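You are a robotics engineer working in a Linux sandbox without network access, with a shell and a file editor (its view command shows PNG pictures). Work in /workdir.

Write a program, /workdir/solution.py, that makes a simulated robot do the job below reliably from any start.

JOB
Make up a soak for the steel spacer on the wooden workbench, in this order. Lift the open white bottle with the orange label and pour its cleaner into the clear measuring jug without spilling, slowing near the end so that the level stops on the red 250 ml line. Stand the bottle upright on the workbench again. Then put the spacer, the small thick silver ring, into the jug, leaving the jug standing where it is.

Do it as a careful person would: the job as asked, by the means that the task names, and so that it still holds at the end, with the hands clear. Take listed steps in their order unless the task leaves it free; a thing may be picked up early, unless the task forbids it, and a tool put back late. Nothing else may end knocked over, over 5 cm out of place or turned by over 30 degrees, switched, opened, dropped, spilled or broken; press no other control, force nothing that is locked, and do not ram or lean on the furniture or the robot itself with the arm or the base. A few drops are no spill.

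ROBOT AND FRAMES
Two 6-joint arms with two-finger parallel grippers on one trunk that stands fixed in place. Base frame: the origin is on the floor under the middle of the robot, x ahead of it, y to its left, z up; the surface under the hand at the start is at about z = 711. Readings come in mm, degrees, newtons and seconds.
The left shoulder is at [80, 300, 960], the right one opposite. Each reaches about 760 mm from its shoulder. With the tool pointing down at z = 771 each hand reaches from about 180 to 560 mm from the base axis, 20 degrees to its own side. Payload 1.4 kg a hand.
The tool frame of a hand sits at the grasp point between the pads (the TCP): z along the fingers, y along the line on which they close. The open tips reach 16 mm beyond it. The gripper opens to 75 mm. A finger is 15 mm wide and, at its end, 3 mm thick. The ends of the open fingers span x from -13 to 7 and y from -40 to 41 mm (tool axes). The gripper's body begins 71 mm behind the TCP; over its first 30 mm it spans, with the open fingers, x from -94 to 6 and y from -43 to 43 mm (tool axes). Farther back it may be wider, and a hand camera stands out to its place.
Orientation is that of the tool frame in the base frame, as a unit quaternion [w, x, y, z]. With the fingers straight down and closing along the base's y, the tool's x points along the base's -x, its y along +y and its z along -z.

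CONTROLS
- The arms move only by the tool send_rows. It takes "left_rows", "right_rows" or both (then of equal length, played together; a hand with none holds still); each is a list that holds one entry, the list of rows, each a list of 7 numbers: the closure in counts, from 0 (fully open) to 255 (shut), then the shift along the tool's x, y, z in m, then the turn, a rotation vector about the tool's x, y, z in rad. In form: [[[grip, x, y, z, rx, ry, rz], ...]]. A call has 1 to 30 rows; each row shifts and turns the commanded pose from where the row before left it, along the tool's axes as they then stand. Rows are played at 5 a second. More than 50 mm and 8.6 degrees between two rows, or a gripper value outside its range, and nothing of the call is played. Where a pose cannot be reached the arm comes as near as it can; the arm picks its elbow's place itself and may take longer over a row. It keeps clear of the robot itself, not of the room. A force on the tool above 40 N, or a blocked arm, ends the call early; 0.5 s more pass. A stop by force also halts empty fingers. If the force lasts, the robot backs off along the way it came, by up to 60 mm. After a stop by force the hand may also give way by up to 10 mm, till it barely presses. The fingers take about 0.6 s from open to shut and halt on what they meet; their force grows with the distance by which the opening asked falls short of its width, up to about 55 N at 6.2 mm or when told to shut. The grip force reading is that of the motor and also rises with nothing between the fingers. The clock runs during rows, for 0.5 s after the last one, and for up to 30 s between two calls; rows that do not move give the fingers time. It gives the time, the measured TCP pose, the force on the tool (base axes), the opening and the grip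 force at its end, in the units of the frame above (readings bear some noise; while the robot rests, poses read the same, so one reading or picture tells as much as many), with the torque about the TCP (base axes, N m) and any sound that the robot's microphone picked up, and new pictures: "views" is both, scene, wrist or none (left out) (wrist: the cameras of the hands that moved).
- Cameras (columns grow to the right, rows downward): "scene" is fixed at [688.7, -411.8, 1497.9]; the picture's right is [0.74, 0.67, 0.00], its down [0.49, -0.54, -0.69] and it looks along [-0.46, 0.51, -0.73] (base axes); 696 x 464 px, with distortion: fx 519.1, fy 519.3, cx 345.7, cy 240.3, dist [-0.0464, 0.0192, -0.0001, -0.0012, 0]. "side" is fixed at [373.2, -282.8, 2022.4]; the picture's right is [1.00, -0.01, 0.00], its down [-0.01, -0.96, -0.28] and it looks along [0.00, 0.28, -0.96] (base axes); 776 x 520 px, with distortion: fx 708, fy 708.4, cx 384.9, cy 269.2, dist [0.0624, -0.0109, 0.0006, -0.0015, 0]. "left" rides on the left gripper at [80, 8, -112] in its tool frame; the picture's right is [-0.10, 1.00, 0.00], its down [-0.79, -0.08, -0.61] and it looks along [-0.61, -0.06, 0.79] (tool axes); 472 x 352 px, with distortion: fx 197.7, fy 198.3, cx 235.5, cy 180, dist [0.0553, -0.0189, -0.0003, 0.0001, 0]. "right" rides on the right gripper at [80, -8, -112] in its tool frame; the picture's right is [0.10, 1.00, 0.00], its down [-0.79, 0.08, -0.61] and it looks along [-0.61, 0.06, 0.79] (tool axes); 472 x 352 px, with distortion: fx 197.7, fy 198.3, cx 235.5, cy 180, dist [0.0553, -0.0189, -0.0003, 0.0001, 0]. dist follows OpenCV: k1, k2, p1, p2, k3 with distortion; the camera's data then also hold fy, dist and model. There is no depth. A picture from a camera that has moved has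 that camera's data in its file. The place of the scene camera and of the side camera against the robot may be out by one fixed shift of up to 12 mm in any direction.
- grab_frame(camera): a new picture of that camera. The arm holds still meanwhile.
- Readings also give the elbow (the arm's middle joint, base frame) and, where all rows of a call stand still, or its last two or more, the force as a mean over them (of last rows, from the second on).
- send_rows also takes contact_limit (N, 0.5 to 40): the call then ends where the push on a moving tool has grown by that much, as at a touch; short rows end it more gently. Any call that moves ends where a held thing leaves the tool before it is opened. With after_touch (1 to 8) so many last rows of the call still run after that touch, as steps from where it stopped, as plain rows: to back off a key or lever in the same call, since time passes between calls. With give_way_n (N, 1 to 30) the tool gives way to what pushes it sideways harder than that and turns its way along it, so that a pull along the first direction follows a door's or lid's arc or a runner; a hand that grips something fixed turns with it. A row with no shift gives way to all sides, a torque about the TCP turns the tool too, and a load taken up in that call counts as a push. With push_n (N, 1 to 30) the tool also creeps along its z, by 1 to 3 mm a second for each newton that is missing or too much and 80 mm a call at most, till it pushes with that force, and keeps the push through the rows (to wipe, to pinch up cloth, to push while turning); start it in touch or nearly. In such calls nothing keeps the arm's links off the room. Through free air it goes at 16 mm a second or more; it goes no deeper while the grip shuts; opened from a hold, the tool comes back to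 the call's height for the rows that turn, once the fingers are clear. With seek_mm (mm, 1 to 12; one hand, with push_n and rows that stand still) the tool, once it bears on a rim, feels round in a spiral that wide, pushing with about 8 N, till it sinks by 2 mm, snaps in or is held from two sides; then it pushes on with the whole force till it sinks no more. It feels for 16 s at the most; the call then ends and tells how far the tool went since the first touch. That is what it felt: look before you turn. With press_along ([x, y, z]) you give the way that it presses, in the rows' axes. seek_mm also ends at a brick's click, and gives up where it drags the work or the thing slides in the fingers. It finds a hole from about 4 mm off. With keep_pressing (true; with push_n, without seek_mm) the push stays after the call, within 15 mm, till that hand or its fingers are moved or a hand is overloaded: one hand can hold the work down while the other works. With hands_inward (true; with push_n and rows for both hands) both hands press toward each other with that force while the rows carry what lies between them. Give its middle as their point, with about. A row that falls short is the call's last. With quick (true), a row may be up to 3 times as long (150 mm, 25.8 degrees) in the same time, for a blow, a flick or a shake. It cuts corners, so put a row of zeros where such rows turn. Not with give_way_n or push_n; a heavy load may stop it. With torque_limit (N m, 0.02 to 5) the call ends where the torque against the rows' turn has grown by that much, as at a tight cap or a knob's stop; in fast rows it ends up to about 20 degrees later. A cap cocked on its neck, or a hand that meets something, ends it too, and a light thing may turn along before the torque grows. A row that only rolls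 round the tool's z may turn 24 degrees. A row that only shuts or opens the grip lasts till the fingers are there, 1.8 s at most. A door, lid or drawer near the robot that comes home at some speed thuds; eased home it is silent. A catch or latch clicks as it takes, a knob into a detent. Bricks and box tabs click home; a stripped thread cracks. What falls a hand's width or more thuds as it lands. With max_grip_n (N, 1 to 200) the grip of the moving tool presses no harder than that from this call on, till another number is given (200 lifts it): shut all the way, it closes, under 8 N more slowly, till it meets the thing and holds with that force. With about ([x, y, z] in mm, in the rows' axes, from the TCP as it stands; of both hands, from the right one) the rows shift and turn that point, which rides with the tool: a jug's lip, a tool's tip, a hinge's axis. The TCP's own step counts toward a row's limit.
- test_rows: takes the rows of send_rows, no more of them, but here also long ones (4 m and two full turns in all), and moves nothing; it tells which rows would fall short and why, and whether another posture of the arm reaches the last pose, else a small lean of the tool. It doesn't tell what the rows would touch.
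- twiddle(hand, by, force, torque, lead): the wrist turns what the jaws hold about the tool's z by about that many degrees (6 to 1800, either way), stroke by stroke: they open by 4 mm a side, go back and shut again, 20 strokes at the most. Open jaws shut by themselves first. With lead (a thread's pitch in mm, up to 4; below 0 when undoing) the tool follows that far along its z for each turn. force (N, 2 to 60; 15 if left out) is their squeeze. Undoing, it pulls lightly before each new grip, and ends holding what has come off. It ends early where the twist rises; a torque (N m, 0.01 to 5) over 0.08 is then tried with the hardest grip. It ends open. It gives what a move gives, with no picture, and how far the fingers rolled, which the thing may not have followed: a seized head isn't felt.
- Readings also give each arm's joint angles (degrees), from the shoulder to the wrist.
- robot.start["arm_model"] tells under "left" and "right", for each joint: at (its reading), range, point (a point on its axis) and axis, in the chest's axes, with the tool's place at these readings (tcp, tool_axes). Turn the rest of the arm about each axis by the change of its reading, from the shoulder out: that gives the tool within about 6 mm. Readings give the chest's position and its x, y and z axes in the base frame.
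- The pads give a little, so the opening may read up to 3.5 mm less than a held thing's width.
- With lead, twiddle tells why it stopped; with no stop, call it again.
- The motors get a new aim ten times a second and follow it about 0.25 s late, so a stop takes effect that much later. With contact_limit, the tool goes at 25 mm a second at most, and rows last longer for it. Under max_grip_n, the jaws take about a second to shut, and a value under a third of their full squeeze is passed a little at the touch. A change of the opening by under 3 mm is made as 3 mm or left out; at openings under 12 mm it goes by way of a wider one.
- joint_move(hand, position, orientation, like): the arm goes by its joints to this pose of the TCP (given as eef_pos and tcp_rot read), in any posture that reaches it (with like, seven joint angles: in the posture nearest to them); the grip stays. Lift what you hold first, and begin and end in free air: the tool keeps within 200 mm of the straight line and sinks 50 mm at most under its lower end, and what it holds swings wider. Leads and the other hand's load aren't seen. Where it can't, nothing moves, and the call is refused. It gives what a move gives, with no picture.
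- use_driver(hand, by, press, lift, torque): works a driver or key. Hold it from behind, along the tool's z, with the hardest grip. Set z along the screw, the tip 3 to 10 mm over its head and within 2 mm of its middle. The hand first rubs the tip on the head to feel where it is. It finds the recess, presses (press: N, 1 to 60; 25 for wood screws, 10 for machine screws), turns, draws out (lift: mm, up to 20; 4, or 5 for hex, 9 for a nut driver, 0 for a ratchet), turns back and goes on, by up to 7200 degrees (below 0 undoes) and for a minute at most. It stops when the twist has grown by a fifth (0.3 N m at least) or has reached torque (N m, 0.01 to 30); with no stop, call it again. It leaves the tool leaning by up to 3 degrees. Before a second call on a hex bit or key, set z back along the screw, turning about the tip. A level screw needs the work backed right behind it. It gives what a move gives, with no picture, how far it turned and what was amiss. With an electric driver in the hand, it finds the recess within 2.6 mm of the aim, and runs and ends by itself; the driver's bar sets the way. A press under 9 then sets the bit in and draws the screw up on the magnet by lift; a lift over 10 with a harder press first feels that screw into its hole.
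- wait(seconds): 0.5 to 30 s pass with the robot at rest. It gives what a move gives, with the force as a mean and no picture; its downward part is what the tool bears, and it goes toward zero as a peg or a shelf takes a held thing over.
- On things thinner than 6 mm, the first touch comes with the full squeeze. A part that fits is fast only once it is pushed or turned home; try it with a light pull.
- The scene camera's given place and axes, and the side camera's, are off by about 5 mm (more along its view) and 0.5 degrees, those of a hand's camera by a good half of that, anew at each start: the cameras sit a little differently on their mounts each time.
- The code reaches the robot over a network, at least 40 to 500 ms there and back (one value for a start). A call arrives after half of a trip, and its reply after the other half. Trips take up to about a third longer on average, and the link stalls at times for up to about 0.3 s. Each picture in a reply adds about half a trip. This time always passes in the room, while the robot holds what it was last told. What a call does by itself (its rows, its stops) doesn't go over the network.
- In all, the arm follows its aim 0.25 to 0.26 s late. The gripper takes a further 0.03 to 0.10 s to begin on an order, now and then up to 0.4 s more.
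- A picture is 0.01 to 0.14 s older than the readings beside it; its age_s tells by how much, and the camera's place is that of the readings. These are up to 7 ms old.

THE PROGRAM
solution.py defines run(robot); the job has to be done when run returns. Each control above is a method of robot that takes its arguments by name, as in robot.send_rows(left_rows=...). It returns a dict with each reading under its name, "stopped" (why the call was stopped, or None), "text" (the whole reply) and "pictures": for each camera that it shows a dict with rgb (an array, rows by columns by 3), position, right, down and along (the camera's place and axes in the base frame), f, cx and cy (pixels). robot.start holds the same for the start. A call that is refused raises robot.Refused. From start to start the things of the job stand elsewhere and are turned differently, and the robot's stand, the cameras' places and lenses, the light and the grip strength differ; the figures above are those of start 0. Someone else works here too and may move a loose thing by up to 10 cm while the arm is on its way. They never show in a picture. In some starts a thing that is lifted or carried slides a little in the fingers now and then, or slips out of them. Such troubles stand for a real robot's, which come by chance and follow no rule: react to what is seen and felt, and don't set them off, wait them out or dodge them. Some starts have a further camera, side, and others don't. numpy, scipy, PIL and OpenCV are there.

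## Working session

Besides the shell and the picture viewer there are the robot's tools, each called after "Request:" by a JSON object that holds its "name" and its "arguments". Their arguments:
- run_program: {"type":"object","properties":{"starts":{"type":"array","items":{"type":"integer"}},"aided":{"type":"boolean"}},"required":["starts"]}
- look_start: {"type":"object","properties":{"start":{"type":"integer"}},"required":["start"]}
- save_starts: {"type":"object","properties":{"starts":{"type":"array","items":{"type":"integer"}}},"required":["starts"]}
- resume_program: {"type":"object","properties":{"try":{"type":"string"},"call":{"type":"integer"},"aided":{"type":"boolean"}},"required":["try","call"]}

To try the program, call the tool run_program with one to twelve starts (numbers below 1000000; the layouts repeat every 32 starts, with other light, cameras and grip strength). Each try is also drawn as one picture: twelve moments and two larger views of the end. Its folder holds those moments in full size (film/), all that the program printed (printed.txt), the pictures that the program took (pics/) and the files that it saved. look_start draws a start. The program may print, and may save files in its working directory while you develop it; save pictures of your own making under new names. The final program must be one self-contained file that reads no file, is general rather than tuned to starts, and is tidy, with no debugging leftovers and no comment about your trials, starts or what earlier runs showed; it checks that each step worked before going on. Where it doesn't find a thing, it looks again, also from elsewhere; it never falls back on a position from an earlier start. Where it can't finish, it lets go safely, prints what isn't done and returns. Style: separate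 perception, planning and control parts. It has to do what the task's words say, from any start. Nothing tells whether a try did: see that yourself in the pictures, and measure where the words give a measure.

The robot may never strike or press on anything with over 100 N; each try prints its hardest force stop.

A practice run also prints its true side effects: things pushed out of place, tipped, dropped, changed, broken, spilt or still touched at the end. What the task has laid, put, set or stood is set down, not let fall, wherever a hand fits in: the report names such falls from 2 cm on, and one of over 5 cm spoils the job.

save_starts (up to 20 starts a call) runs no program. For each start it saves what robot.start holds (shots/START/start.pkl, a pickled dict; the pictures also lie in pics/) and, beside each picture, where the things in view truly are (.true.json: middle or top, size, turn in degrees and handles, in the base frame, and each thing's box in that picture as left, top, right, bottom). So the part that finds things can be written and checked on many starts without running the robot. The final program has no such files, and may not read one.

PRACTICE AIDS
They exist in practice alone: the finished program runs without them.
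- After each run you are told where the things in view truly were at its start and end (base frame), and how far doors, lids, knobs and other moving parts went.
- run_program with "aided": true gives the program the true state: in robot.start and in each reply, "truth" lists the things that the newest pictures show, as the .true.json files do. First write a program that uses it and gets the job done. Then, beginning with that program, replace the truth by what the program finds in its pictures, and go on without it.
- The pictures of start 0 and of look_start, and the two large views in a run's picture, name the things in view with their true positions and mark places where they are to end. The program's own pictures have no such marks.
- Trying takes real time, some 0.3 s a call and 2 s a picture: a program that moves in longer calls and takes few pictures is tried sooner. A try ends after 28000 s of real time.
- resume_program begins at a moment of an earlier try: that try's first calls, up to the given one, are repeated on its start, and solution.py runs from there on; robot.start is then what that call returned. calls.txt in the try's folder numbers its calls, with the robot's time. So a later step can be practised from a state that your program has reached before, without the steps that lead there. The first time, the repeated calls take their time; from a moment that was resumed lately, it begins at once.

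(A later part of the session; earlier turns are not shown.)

Request:
{"name": "run_program", "arguments": {"starts": [4,8,9,11,12,13,14,15], "aided": true}}

```text
start 4: the program ran to its end; ended at 177 s after 225 calls; force stops 0; side effects: none; picture: runs/017_start4/film.png
truly, at the start (base frame, mm): bath cleaner bottle middle [407.0, -195.0, 835.0], turned -136.0 degrees; measuring jug middle [462.0, 96.0, 783.0], turned -68.0 degrees; wooden workbench top [660.0, -87.0, 711.0], turned -90.0 degrees; thick steel spacer middle [481.0, 318.0, 720.0], turned -97.0 degrees; lid middle [500.0, -380.0, 723.0], turned -90.0 degrees; red bar bush middle [610.0, -260.0, 733.0], turned -90.0 degrees; red bar bush middle [620.0, -350.0, 733.0], turned -90.0 degrees; two-core probe lead middle [668.0, 343.0, 714.0]; red test probe middle [600.0, 503.0, 722.0], turned 90.0 degrees; long end link nut middle [600.0, 45.0, 759.0], turned -90.0 degrees; short end link nut middle [665.0, -110.0, 759.0], turned 90.0 degrees; long end link middle [600.0, -56.0, 742.0], turned -90.0 degrees; grease tub lid middle [730.0, -430.0, 760.0], turned -90.0 degrees; grease tub middle [730.0, -430.0, 736.0], turned -90.0 degrees; vice jaw middle [310.0, -670.0, 781.0], slid to 0.0 (shut 0.0, open 80.0); short end link middle [665.0, -34.0, 742.0], turned 90.0 degrees
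truly, at the end (base frame, mm): bath cleaner bottle middle [415.0, -194.0, 835.0], turned -134.0 degrees; measuring jug middle [462.0, 96.0, 783.0], turned -68.0 degrees; wooden workbench top [660.0, -87.0, 711.0], turned -90.0 degrees; thick steel spacer middle [463.0, 110.0, 724.0], turned -125.0 degrees; vice jaw middle [310.0, -670.0, 781.0], slid to 0.0 (shut 0.0, open 80.0); lid middle [500.0, -380.0, 723.0], turned -90.0 degrees; vice screw bar middle [235.0, -670.0, 757.0], turned to 0.0 degrees (shut 0.0, open 200.0); red test probe middle [600.0, 503.0, 722.0], turned 90.0 degrees; red bar bush middle [620.0, -350.0, 733.0], turned -90.0 degrees; red bar bush middle [610.0, -260.0, 733.0], turned -90.0 degrees
truly, parts that move: vice jaw slides from 0 (shut) to 80 (open) mm: 0 at the start, 0 to 0 on the way, 0 at the end; vice screw bar turns from 0 (shut) to 200 (open) degrees: 0 at the start, 0 to 0 on the way, 0 at the end; test supply power key slides from 0 (shut) to 2 (open) mm: -0 at the start, -0 to -0 on the way, -0 at the end; parts scale tare button slides from 0 (shut) to 2 (open) mm: -0 at the start, -0 to -0 on the way, -0 at the end; parts bath run key slides from 0 (shut) to 2 (open) mm: -0 at the start, -0 to -0 on the way, -0 at the end
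The jug holds 250 ml.

start 8: the program ran to its end; ended at 292 s after 252 calls; force stops 0; side effects: none; picture: runs/017_start8/film.png
truly, at the start (base frame, mm): bath cleaner bottle middle [461.0, -157.0, 835.0], turned 138.0 degrees; measuring jug middle [526.0, 91.0, 783.0], turned 70.0 degrees; wooden workbench top [710.0, -87.0, 711.0], turned -90.0 degrees; thick steel spacer middle [426.0, 237.0, 720.0], turned 23.0 degrees; lid middle [550.0, -380.0, 723.0], turned -90.0 degrees; red bar bush middle [660.0, -260.0, 733.0], turned -90.0 degrees; red bar bush middle [670.0, -350.0, 733.0], turned -90.0 degrees; red test probe middle [650.0, 503.0, 722.0], turned 90.0 degrees; two-core probe lead middle [718.0, 343.0, 714.0]; long end link nut middle [650.0, 45.0, 759.0], turned -90.0 degrees; short end link nut middle [715.0, -110.0, 759.0], turned 90.0 degrees; long end link middle [650.0, -56.0, 742.0], turned -90.0 degrees; grease tub lid middle [780.0, -430.0, 760.0], turned -90.0 degrees; steel parts dish middle [640.0, -620.0, 732.0], turned -90.0 degrees; grease tub middle [780.0, -430.0, 736.0], turned -90.0 degrees; short end link middle [715.0, -34.0, 742.0], turned 90.0 degrees
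truly, at the end (base frame, mm): bath cleaner bottle middle [475.0, -160.0, 835.0], turned 66.0 degrees; measuring jug middle [526.0, 91.0, 783.0], turned 70.0 degrees; wooden workbench top [710.0, -87.0, 711.0], turned -90.0 degrees; thick steel spacer middle [514.0, 79.0, 724.0], turned 48.0 degrees; vice jaw middle [360.0, -670.0, 781.0], slid to 0.0 (shut 0.0, open 80.0); lid middle [550.0, -380.0, 723.0], turned -90.0 degrees
truly, parts that move: test supply power key slides from 0 (shut) to 2 (open) mm: -0 at the start, -0 to -0 on the way, -0 at the end; vice jaw slides from 0 (shut) to 80 (open) mm: 0 at the start, 0 to 0 on the way, 0 at the end; parts bath run key slides from 0 (shut) to 2 (open) mm: -0 at the start, -0 to -0 on the way, -0 at the end; parts scale tare button slides from 0 (shut) to 2 (open) mm: -0 at the start, -0 to -0 on the way, -0 at the end; vice screw bar turns from 0 (shut) to 200 (open) degrees: 0 at the start, 0 to 0 on the way, 0 at the end
The jug holds 252 ml.

start 9: the program ran to its end; ended at 299 s after 276 calls; force stops 0; side effects: none; picture: runs/017_start9/film.png
truly, at the start (base frame, mm): bath cleaner bottle middle [337.0, -278.0, 835.0], turned -116.0 degrees; measuring jug middle [460.0, 33.0, 783.0], turned -21.0 degrees; wooden workbench top [660.0, -137.0, 711.0], turned -90.0 degrees; thick steel spacer middle [403.0, 172.0, 720.0], turned 21.0 degrees; lid middle [500.0, -430.0, 723.0], turned -90.0 degrees; red bar bush middle [610.0, -310.0, 733.0], turned -90.0 degrees; red bar bush middle [620.0, -400.0, 733.0], turned -90.0 degrees; red test probe middle [600.0, 453.0, 722.0], turned 90.0 degrees; two-core probe lead middle [668.0, 293.0, 714.0]; short end link nut middle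 [665.0, -160.0, 759.0], turned 90.0 degrees; long end link middle [600.0, -106.0, 742.0], turned -90.0 degrees; short end link middle [665.0, -84.0, 742.0], turned 90.0 degrees; long end link nut middle [600.0, -5.0, 759.0], turned -90.0 degrees; test supply power key middle [755.0, 374.0, 738.0], slid to -0.0 (shut 0.0, open 2.0); grease tub lid middle [730.0, -480.0, 760.0], turned -90.0 degrees; grease tub middle [730.0, -480.0, 736.0], turned -90.0 degrees
truly, at the end (base frame, mm): bath cleaner bottle middle [347.0, -284.0, 835.0], turned -137.0 degrees; measuring jug middle [460.0, 33.0, 783.0], turned -21.0 degrees; wooden workbench top [660.0, -137.0, 711.0], turned -90.0 degrees; thick steel spacer middle [430.0, 48.0, 724.0], turned 59.0 degrees; lid middle [500.0, -430.0, 723.0], turned -90.0 degrees; vice jaw middle [310.0, -720.0, 781.0], slid to 0.0 (shut 0.0, open 80.0); vice screw bar middle [235.0, -720.0, 757.0], turned to 0.0 degrees (shut 0.0, open 200.0); red bar bush middle [620.0, -400.0, 733.0], turned -90.0 degrees; red test probe middle [600.0, 453.0, 722.0], turned 90.0 degrees; red bar bush middle [610.0, -310.0, 733.0], turned -90.0 degrees
truly, parts that move: test supply power key slides from 0 (shut) to 2 (open) mm: -0 at the start, -0 to -0 on the way, -0 at the end; vice jaw slides from 0 (shut) to 80 (open) mm: 0 at the start, 0 to 0 on the way, 0 at the end; vice screw bar turns from 0 (shut) to 200 (open) degrees: 0 at the start, 0 to 0 on the way, 0 at the end; parts scale tare button slides from 0 (shut) to 2 (open) mm: -0 at the start, -0 to -0 on the way, -0 at the end; parts bath run key slides from 0 (shut) to 2 (open) mm: -0 at the start, -0 to -0 on the way, -0 at the end
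The jug holds 247 ml.

start 11: the program ran to its end; ended at 222 s after 242 calls; force stops 0; side effects: none; picture: runs/017_start11/film.png
truly, at the start (base frame, mm): bath cleaner bottle middle [380.0, -233.0, 835.0], turned 38.0 degrees; measuring jug middle [411.0, -41.0, 783.0], turned 106.0 degrees; wooden workbench top [660.0, -87.0, 711.0], turned -90.0 degrees; thick steel spacer middle [390.0, 139.0, 720.0], turned -16.0 degrees; lid middle [500.0, -380.0, 723.0], turned -90.0 degrees; red bar bush middle [610.0, -260.0, 733.0], turned -90.0 degrees; red bar bush middle [620.0, -350.0, 733.0], turned -90.0 degrees; short end link nut middle [665.0, -110.0, 759.0], turned 90.0 degrees; grease tub lid middle [730.0, -430.0, 760.0], turned -90.0 degrees; grease tub middle [730.0, -430.0, 736.0], turned -90.0 degrees; long end link middle [600.0, -56.0, 742.0], turned -90.0 degrees; two-core probe lead middle [668.0, 343.0, 714.0]; red test probe middle [600.0, 503.0, 722.0], turned 90.0 degrees; short end link middle [665.0, -34.0, 742.0], turned 90.0 degrees; parts bath run key middle [789.0, -178.0, 741.0], slid to -0.0 (shut 0.0, open 2.0); long end link nut middle [600.0, 45.0, 759.0], turned -90.0 degrees
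truly, at the end (base frame, mm): bath cleaner bottle middle [393.0, -228.0, 835.0], turned 45.0 degrees; measuring jug middle [411.0, -41.0, 783.0], turned 106.0 degrees; wooden workbench top [660.0, -87.0, 711.0], turned -90.0 degrees; thick steel spacer middle [425.0, -62.0, 724.0], turned -69.0 degrees; lid middle [500.0, -380.0, 723.0], turned -90.0 degrees; vice jaw middle [310.0, -670.0, 781.0], slid to 0.0 (shut 0.0, open 80.0); vice screw bar middle [235.0, -670.0, 757.0], turned to 0.0 degrees (shut 0.0, open 200.0); red bar bush middle [620.0, -350.0, 733.0], turned -90.0 degrees; red test probe middle [600.0, 503.0, 722.0], turned 90.0 degrees; red bar bush middle [610.0, -260.0, 733.0], turned -90.0 degrees
truly, parts that move: parts bath run key slides from 0 (shut) to 2 (open) mm: -0 at the start, -0 to -0 on the way, -0 at the end; vice jaw slides from 0 (shut) to 80 (open) mm: 0 at the start, 0 to 0 on the way, 0 at the end; test supply power key slides from 0 (shut) to 2 (open) mm: -0 at the start, -0 to -0 on the way, -0 at the end; parts scale tare button slides from 0 (shut) to 2 (open) mm: -0 at the start, -0 to -0 on the way, -0 at the end; vice screw bar turns from 0 (shut) to 200 (open) degrees: 0 at the start, 0 to 0 on the way, 0 at the end
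The jug holds 250 ml.

start 12: the program ran to its end; ended at 283 s after 226 calls; force stops 0; side effects: none; picture: runs/017_start12/film.png
truly, at the start (base frame, mm): bath cleaner bottle middle [379.0, -146.0, 835.0], turned -81.0 degrees; measuring jug middle [449.0, 21.0, 783.0], turned 13.0 degrees; wooden workbench top [710.0, -87.0, 711.0], turned -90.0 degrees; thick steel spacer middle [403.0, 176.0, 720.0], turned 96.0 degrees; lid middle [550.0, -380.0, 723.0], turned -90.0 degrees; red bar bush middle [660.0, -260.0, 733.0], turned -90.0 degrees; red bar bush middle [670.0, -350.0, 733.0], turned -90.0 degrees; red test probe middle [650.0, 503.0, 722.0], turned 90.0 degrees; two-core probe lead middle [718.0, 343.0, 714.0]; long end link nut middle [650.0, 45.0, 759.0], turned -90.0 degrees; vice jaw middle [360.0, -670.0, 781.0], slid to 0.0 (shut 0.0, open 80.0); short end link nut middle [715.0, -110.0, 759.0], turned 90.0 degrees; long end link middle [650.0, -56.0, 742.0], turned -90.0 degrees; grease tub lid middle [780.0, -430.0, 760.0], turned -90.0 degrees; steel parts dish middle [640.0, -620.0, 732.0], turned -90.0 degrees; grease tub middle [780.0, -430.0, 736.0], turned -90.0 degrees
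truly, at the end (base frame, mm): bath cleaner bottle middle [389.0, -144.0, 835.0], turned -111.0 degrees; measuring jug middle [449.0, 21.0, 783.0], turned 13.0 degrees; wooden workbench top [710.0, -87.0, 711.0], turned -90.0 degrees; thick steel spacer middle [432.0, 18.0, 724.0], turned 126.0 degrees; vice jaw middle [360.0, -670.0, 781.0], slid to 0.0 (shut 0.0, open 80.0); vice screw bar middle [285.0, -670.0, 757.0], turned to 0.0 degrees (shut 0.0, open 200.0); lid middle [550.0, -380.0, 723.0], turned -90.0 degrees
truly, parts that move: vice jaw slides from 0 (shut) to 80 (open) mm: 0 at the start, 0 to 0 on the way, 0 at the end; vice screw bar turns from 0 (shut) to 200 (open) degrees: 0 at the start, 0 to 0 on the way, 0 at the end; parts scale tare button slides from 0 (shut) to 2 (open) mm: -0 at the start, -0 to -0 on the way, -0 at the end; parts bath run key slides from 0 (shut) to 2 (open) mm: -0 at the start, -0 to -0 on the way, -0 at the end
The jug holds 256 ml.

start 13: the program ran to its end; ended at 258 s after 261 calls; force stops 0; side effects: none; picture: runs/017_start13/film.png
truly, at the start (base frame, mm): bath cleaner bottle middle [372.0, -192.0, 835.0], turned 102.0 degrees; measuring jug middle [380.0, 57.0, 783.0], turned 163.0 degrees; wooden workbench top [660.0, -37.0, 711.0], turned -90.0 degrees; thick steel spacer middle [337.0, 187.0, 720.0], turned -179.0 degrees; lid middle [500.0, -330.0, 723.0], turned -90.0 degrees; red bar bush middle [620.0, -300.0, 733.0], turned -90.0 degrees; red bar bush middle [610.0, -210.0, 733.0], turned -90.0 degrees; long end link nut middle [600.0, 95.0, 759.0], turned -90.0 degrees; two-core probe lead middle [668.0, 393.0, 714.0]; vice jaw middle [310.0, -620.0, 781.0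], slid to 0.0 (shut 0.0, open 80.0); red test probe middle [600.0, 553.0, 722.0], turned 90.0 degrees; grease tub lid middle [730.0, -380.0, 760.0], turned -90.0 degrees; steel parts dish middle [590.0, -570.0, 732.0], turned -90.0 degrees; grease tub middle [730.0, -380.0, 736.0], turned -90.0 degrees; short end link nut middle [665.0, -60.0, 759.0], turned 90.0 degrees; vice screw bar middle [235.0, -620.0, 757.0], turned to 0.0 degrees (shut 0.0, open 200.0)
truly, at the end (base frame, mm): bath cleaner bottle middle [387.0, -192.0, 835.0], turned 60.0 degrees; measuring jug middle [380.0, 57.0, 783.0], turned 163.0 degrees; wooden workbench top [660.0, -37.0, 711.0], turned -90.0 degrees; thick steel spacer middle [383.0, 59.0, 724.0], turned -142.0 degrees; vice jaw middle [310.0, -620.0, 781.0], slid to 0.0 (shut 0.0, open 80.0); vice screw bar middle [235.0, -620.0, 757.0], turned to 0.0 degrees (shut 0.0, open 200.0); lid middle [500.0, -330.0, 723.0], turned -90.0 degrees; steel parts dish middle [590.0, -570.0, 732.0], turned -90.0 degrees; red bar bush middle [620.0, -300.0, 733.0], turned -90.0 degrees; red test probe middle [600.0, 553.0, 722.0], turned 90.0 degrees
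truly, parts that move: vice jaw slides from 0 (shut) to 80 (open) mm: 0 at the start, 0 to 0 on the way, 0 at the end; vice screw bar turns from 0 (shut) to 200 (open) degrees: 0 at the start, 0 to 0 on the way, 0 at the end; parts scale tare button slides from 0 (shut) to 2 (open) mm: -0 at the start, -0 to -0 on the way, -0 at the end; test supply power key slides from 0 (shut) to 2 (open) mm: -0 at the start, -0 to -0 on the way, -0 at the end; parts bath run key slides from 0 (shut) to 2 (open) mm: -0 at the start, -0 to -0 on the way, -0 at the end
The jug holds 251 ml.

start 14: the program ran to its end; ended at 280 s after 255 calls; force stops 0; side effects: none; picture: runs/017_start14/film.png
truly, at the start (base frame, mm): bath cleaner bottle middle [383.0, -254.0, 835.0], turned 161.0 degrees; measuring jug middle [437.0, -89.0, 783.0], turned 76.0 degrees; wooden workbench top [660.0, -137.0, 711.0], turned -90.0 degrees; thick steel spacer middle [359.0, 84.0, 720.0], turned 134.0 degrees; red bar bush middle [610.0, -310.0, 733.0], turned -90.0 degrees; lid middle [500.0, -430.0, 723.0], turned -90.0 degrees; red bar bush middle [620.0, -400.0, 733.0], turned -90.0 degrees; short end link nut middle [665.0, -160.0, 759.0], turned 90.0 degrees; long end link middle [600.0, -106.0, 742.0], turned -90.0 degrees; red test probe middle [600.0, 453.0, 722.0], turned 90.0 degrees; short end link middle [665.0, -84.0, 742.0], turned 90.0 degrees; grease tub lid middle [730.0, -480.0, 760.0], turned -90.0 degrees; two-core probe lead middle [668.0, 293.0, 714.0]; grease tub middle [730.0, -480.0, 736.0], turned -90.0 degrees; parts bath run key middle [789.0, -228.0, 741.0], slid to -0.0 (shut 0.0, open 2.0); long end link nut middle [600.0, -5.0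, 759.0], turned -90.0 degrees
truly, at the end (base frame, mm): bath cleaner bottle middle [384.0, -251.0, 835.0], turned -133.0 degrees; measuring jug middle [437.0, -89.0, 783.0], turned 76.0 degrees; wooden workbench top [660.0, -137.0, 711.0], turned -90.0 degrees; thick steel spacer middle [432.0, -103.0, 724.0], turned 145.0 degrees; lid middle [500.0, -430.0, 723.0], turned -90.0 degrees; vice jaw middle [310.0, -720.0, 781.0], slid to 0.0 (shut 0.0, open 80.0); vice screw bar middle [235.0, -720.0, 757.0], turned to 0.0 degrees (shut 0.0, open 200.0); red test probe middle [600.0, 453.0, 722.0], turned 90.0 degrees; red bar bush middle [620.0, -400.0, 733.0], turned -90.0 degrees; red bar bush middle [610.0, -310.0, 733.0], turned -90.0 degrees
truly, parts that move: parts bath run key slides from 0 (shut) to 2 (open) mm: -0 at the start, -0 to -0 on the way, -0 at the end; vice jaw slides from 0 (shut) to 80 (open) mm: 0 at the start, 0 to 0 on the way, 0 at the end; test supply power key slides from 0 (shut) to 2 (open) mm: -0 at the start, -0 to -0 on the way, -0 at the end; vice screw bar turns from 0 (shut) to 200 (open) degrees: 0 at the start, 0 to 0 on the way, 0 at the end; parts scale tare button slides from 0 (shut) to 2 (open) mm: -0 at the start, -0 to -0 on the way, -0 at the end
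The jug holds 251 ml.

start 15: the program ran to its end; ended at 199 s after 150 calls; force stops 0; side effects: none; picture: runs/017_start15/film.png
truly, at the start (base frame, mm): bath cleaner bottle middle [389.0, -263.0, 835.0], turned 115.0 degrees; measuring jug middle [456.0, -6.0, 783.0], turned 63.0 degrees; wooden workbench top [710.0, -87.0, 711.0], turned -90.0 degrees; thick steel spacer middle [482.0, 245.0, 720.0], turned -75.0 degrees; lid middle [550.0, -380.0, 723.0], turned -90.0 degrees; red bar bush middle [660.0, -260.0, 733.0], turned -90.0 degrees; red bar bush middle [670.0, -350.0, 733.0], turned -90.0 degrees; short end link nut middle [715.0, -110.0, 759.0], turned 90.0 degrees; grease tub lid middle [780.0, -430.0, 760.0], turned -90.0 degrees; long end link middle [650.0, -56.0, 742.0], turned -90.0 degrees; grease tub middle [780.0, -430.0, 736.0], turned -90.0 degrees; red test probe middle [650.0, 503.0, 722.0], turned 90.0 degrees; two-core probe lead middle [718.0, 343.0, 714.0]; short end link middle [715.0, -34.0, 742.0], turned 90.0 degrees; long end link nut middle [650.0, 45.0, 759.0], turned -90.0 degrees; steel parts dish middle [640.0, -620.0, 732.0], turned -90.0 degrees
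truly, at the end (base frame, mm): bath cleaner bottle middle [392.0, -264.0, 835.0], turned 54.0 degrees; measuring jug middle [456.0, -6.0, 783.0], turned 63.0 degrees; wooden workbench top [710.0, -87.0, 711.0], turned -90.0 degrees; thick steel spacer middle [482.0, 245.0, 720.0], turned -75.0 degrees; vice jaw middle [360.0, -670.0, 781.0], slid to 0.0 (shut 0.0, open 80.0); vice screw bar middle [285.0, -670.0, 757.0], turned to 0.0 degrees (shut 0.0, open 200.0); lid middle [550.0, -380.0, 723.0], turned -90.0 degrees
truly, parts that move: vice jaw slides from 0 (shut) to 80 (open) mm: 0 at the start, 0 to 0 on the way, 0 at the end; vice screw bar turns from 0 (shut) to 200 (open) degrees: 0 at the start, 0 to 0 on the way, 0 at the end; parts scale tare button slides from 0 (shut) to 2 (open) mm: -0 at the start, -0 to -0 on the way, -0 at the end
Starting the step again: the jug is not where it was.
Starting the step again: the jug is not where it was.
Starting the step again: the jug is not where it was.
Starting the step again: the jug is not where it was.
Starting the step again: the jug is not where it was.
Starting the step again: the jug is not where it was.
Starting the step again: the jug is not where it was.
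Starting the step again: the jug is not where it was.
Not done: pour the cleaner up to the 250 ml line; stand the bottle on the bench; put the spacer into the jug.
```

```bash
cd /workdir; ls; ls dev dev/src; wc -l dev/src/*; ls runs | tail -20
```

```text
dev
pics
runs
shots
solution.py
start0
v
dev:
build.sh
calib.py
common.py
data.py
e1.py
e2.py
e3.py
e4.py
e5.py
exp.py
fills.pkl
fitshape.py
jugavg.py
kin.py
mk.sh
pl.py
reach.py
sh.npy
shim.py
src
st.py
t1.py
t10.py
t11.py
t12.py
t13.py
t14.py
t15.py
t16.py
t17.py
t18.py
t19.py
t2.py
t20.py
t21.py
t22.py
t23.py
t24.py
t25.py
t3.py
t4.py
t5.py
t6.py
t7.py
t8.py
t9.py
tl.py
vexp.py
vg.py
vheld.py
vis0.py
vlook.py
vpour.py

dev/src:
a_geo.py
b_see.py
c_plan.py
d_arm.py
e_job.py
  161 dev/src/a_geo.py
  658 dev/src/b_see.py
  210 dev/src/c_plan.py
  162 dev/src/d_arm.py
  368 dev/src/e_job.py
 1559 total
011_start25
011_start3
012_start1
012_start2
012_start4
012_start5
012_start6
012_start7
013_start4
014_start4
015_start4
016_start4
017_start11
017_start12
017_start13
017_start14
017_start15
017_start4
017_start8
017_start9
```

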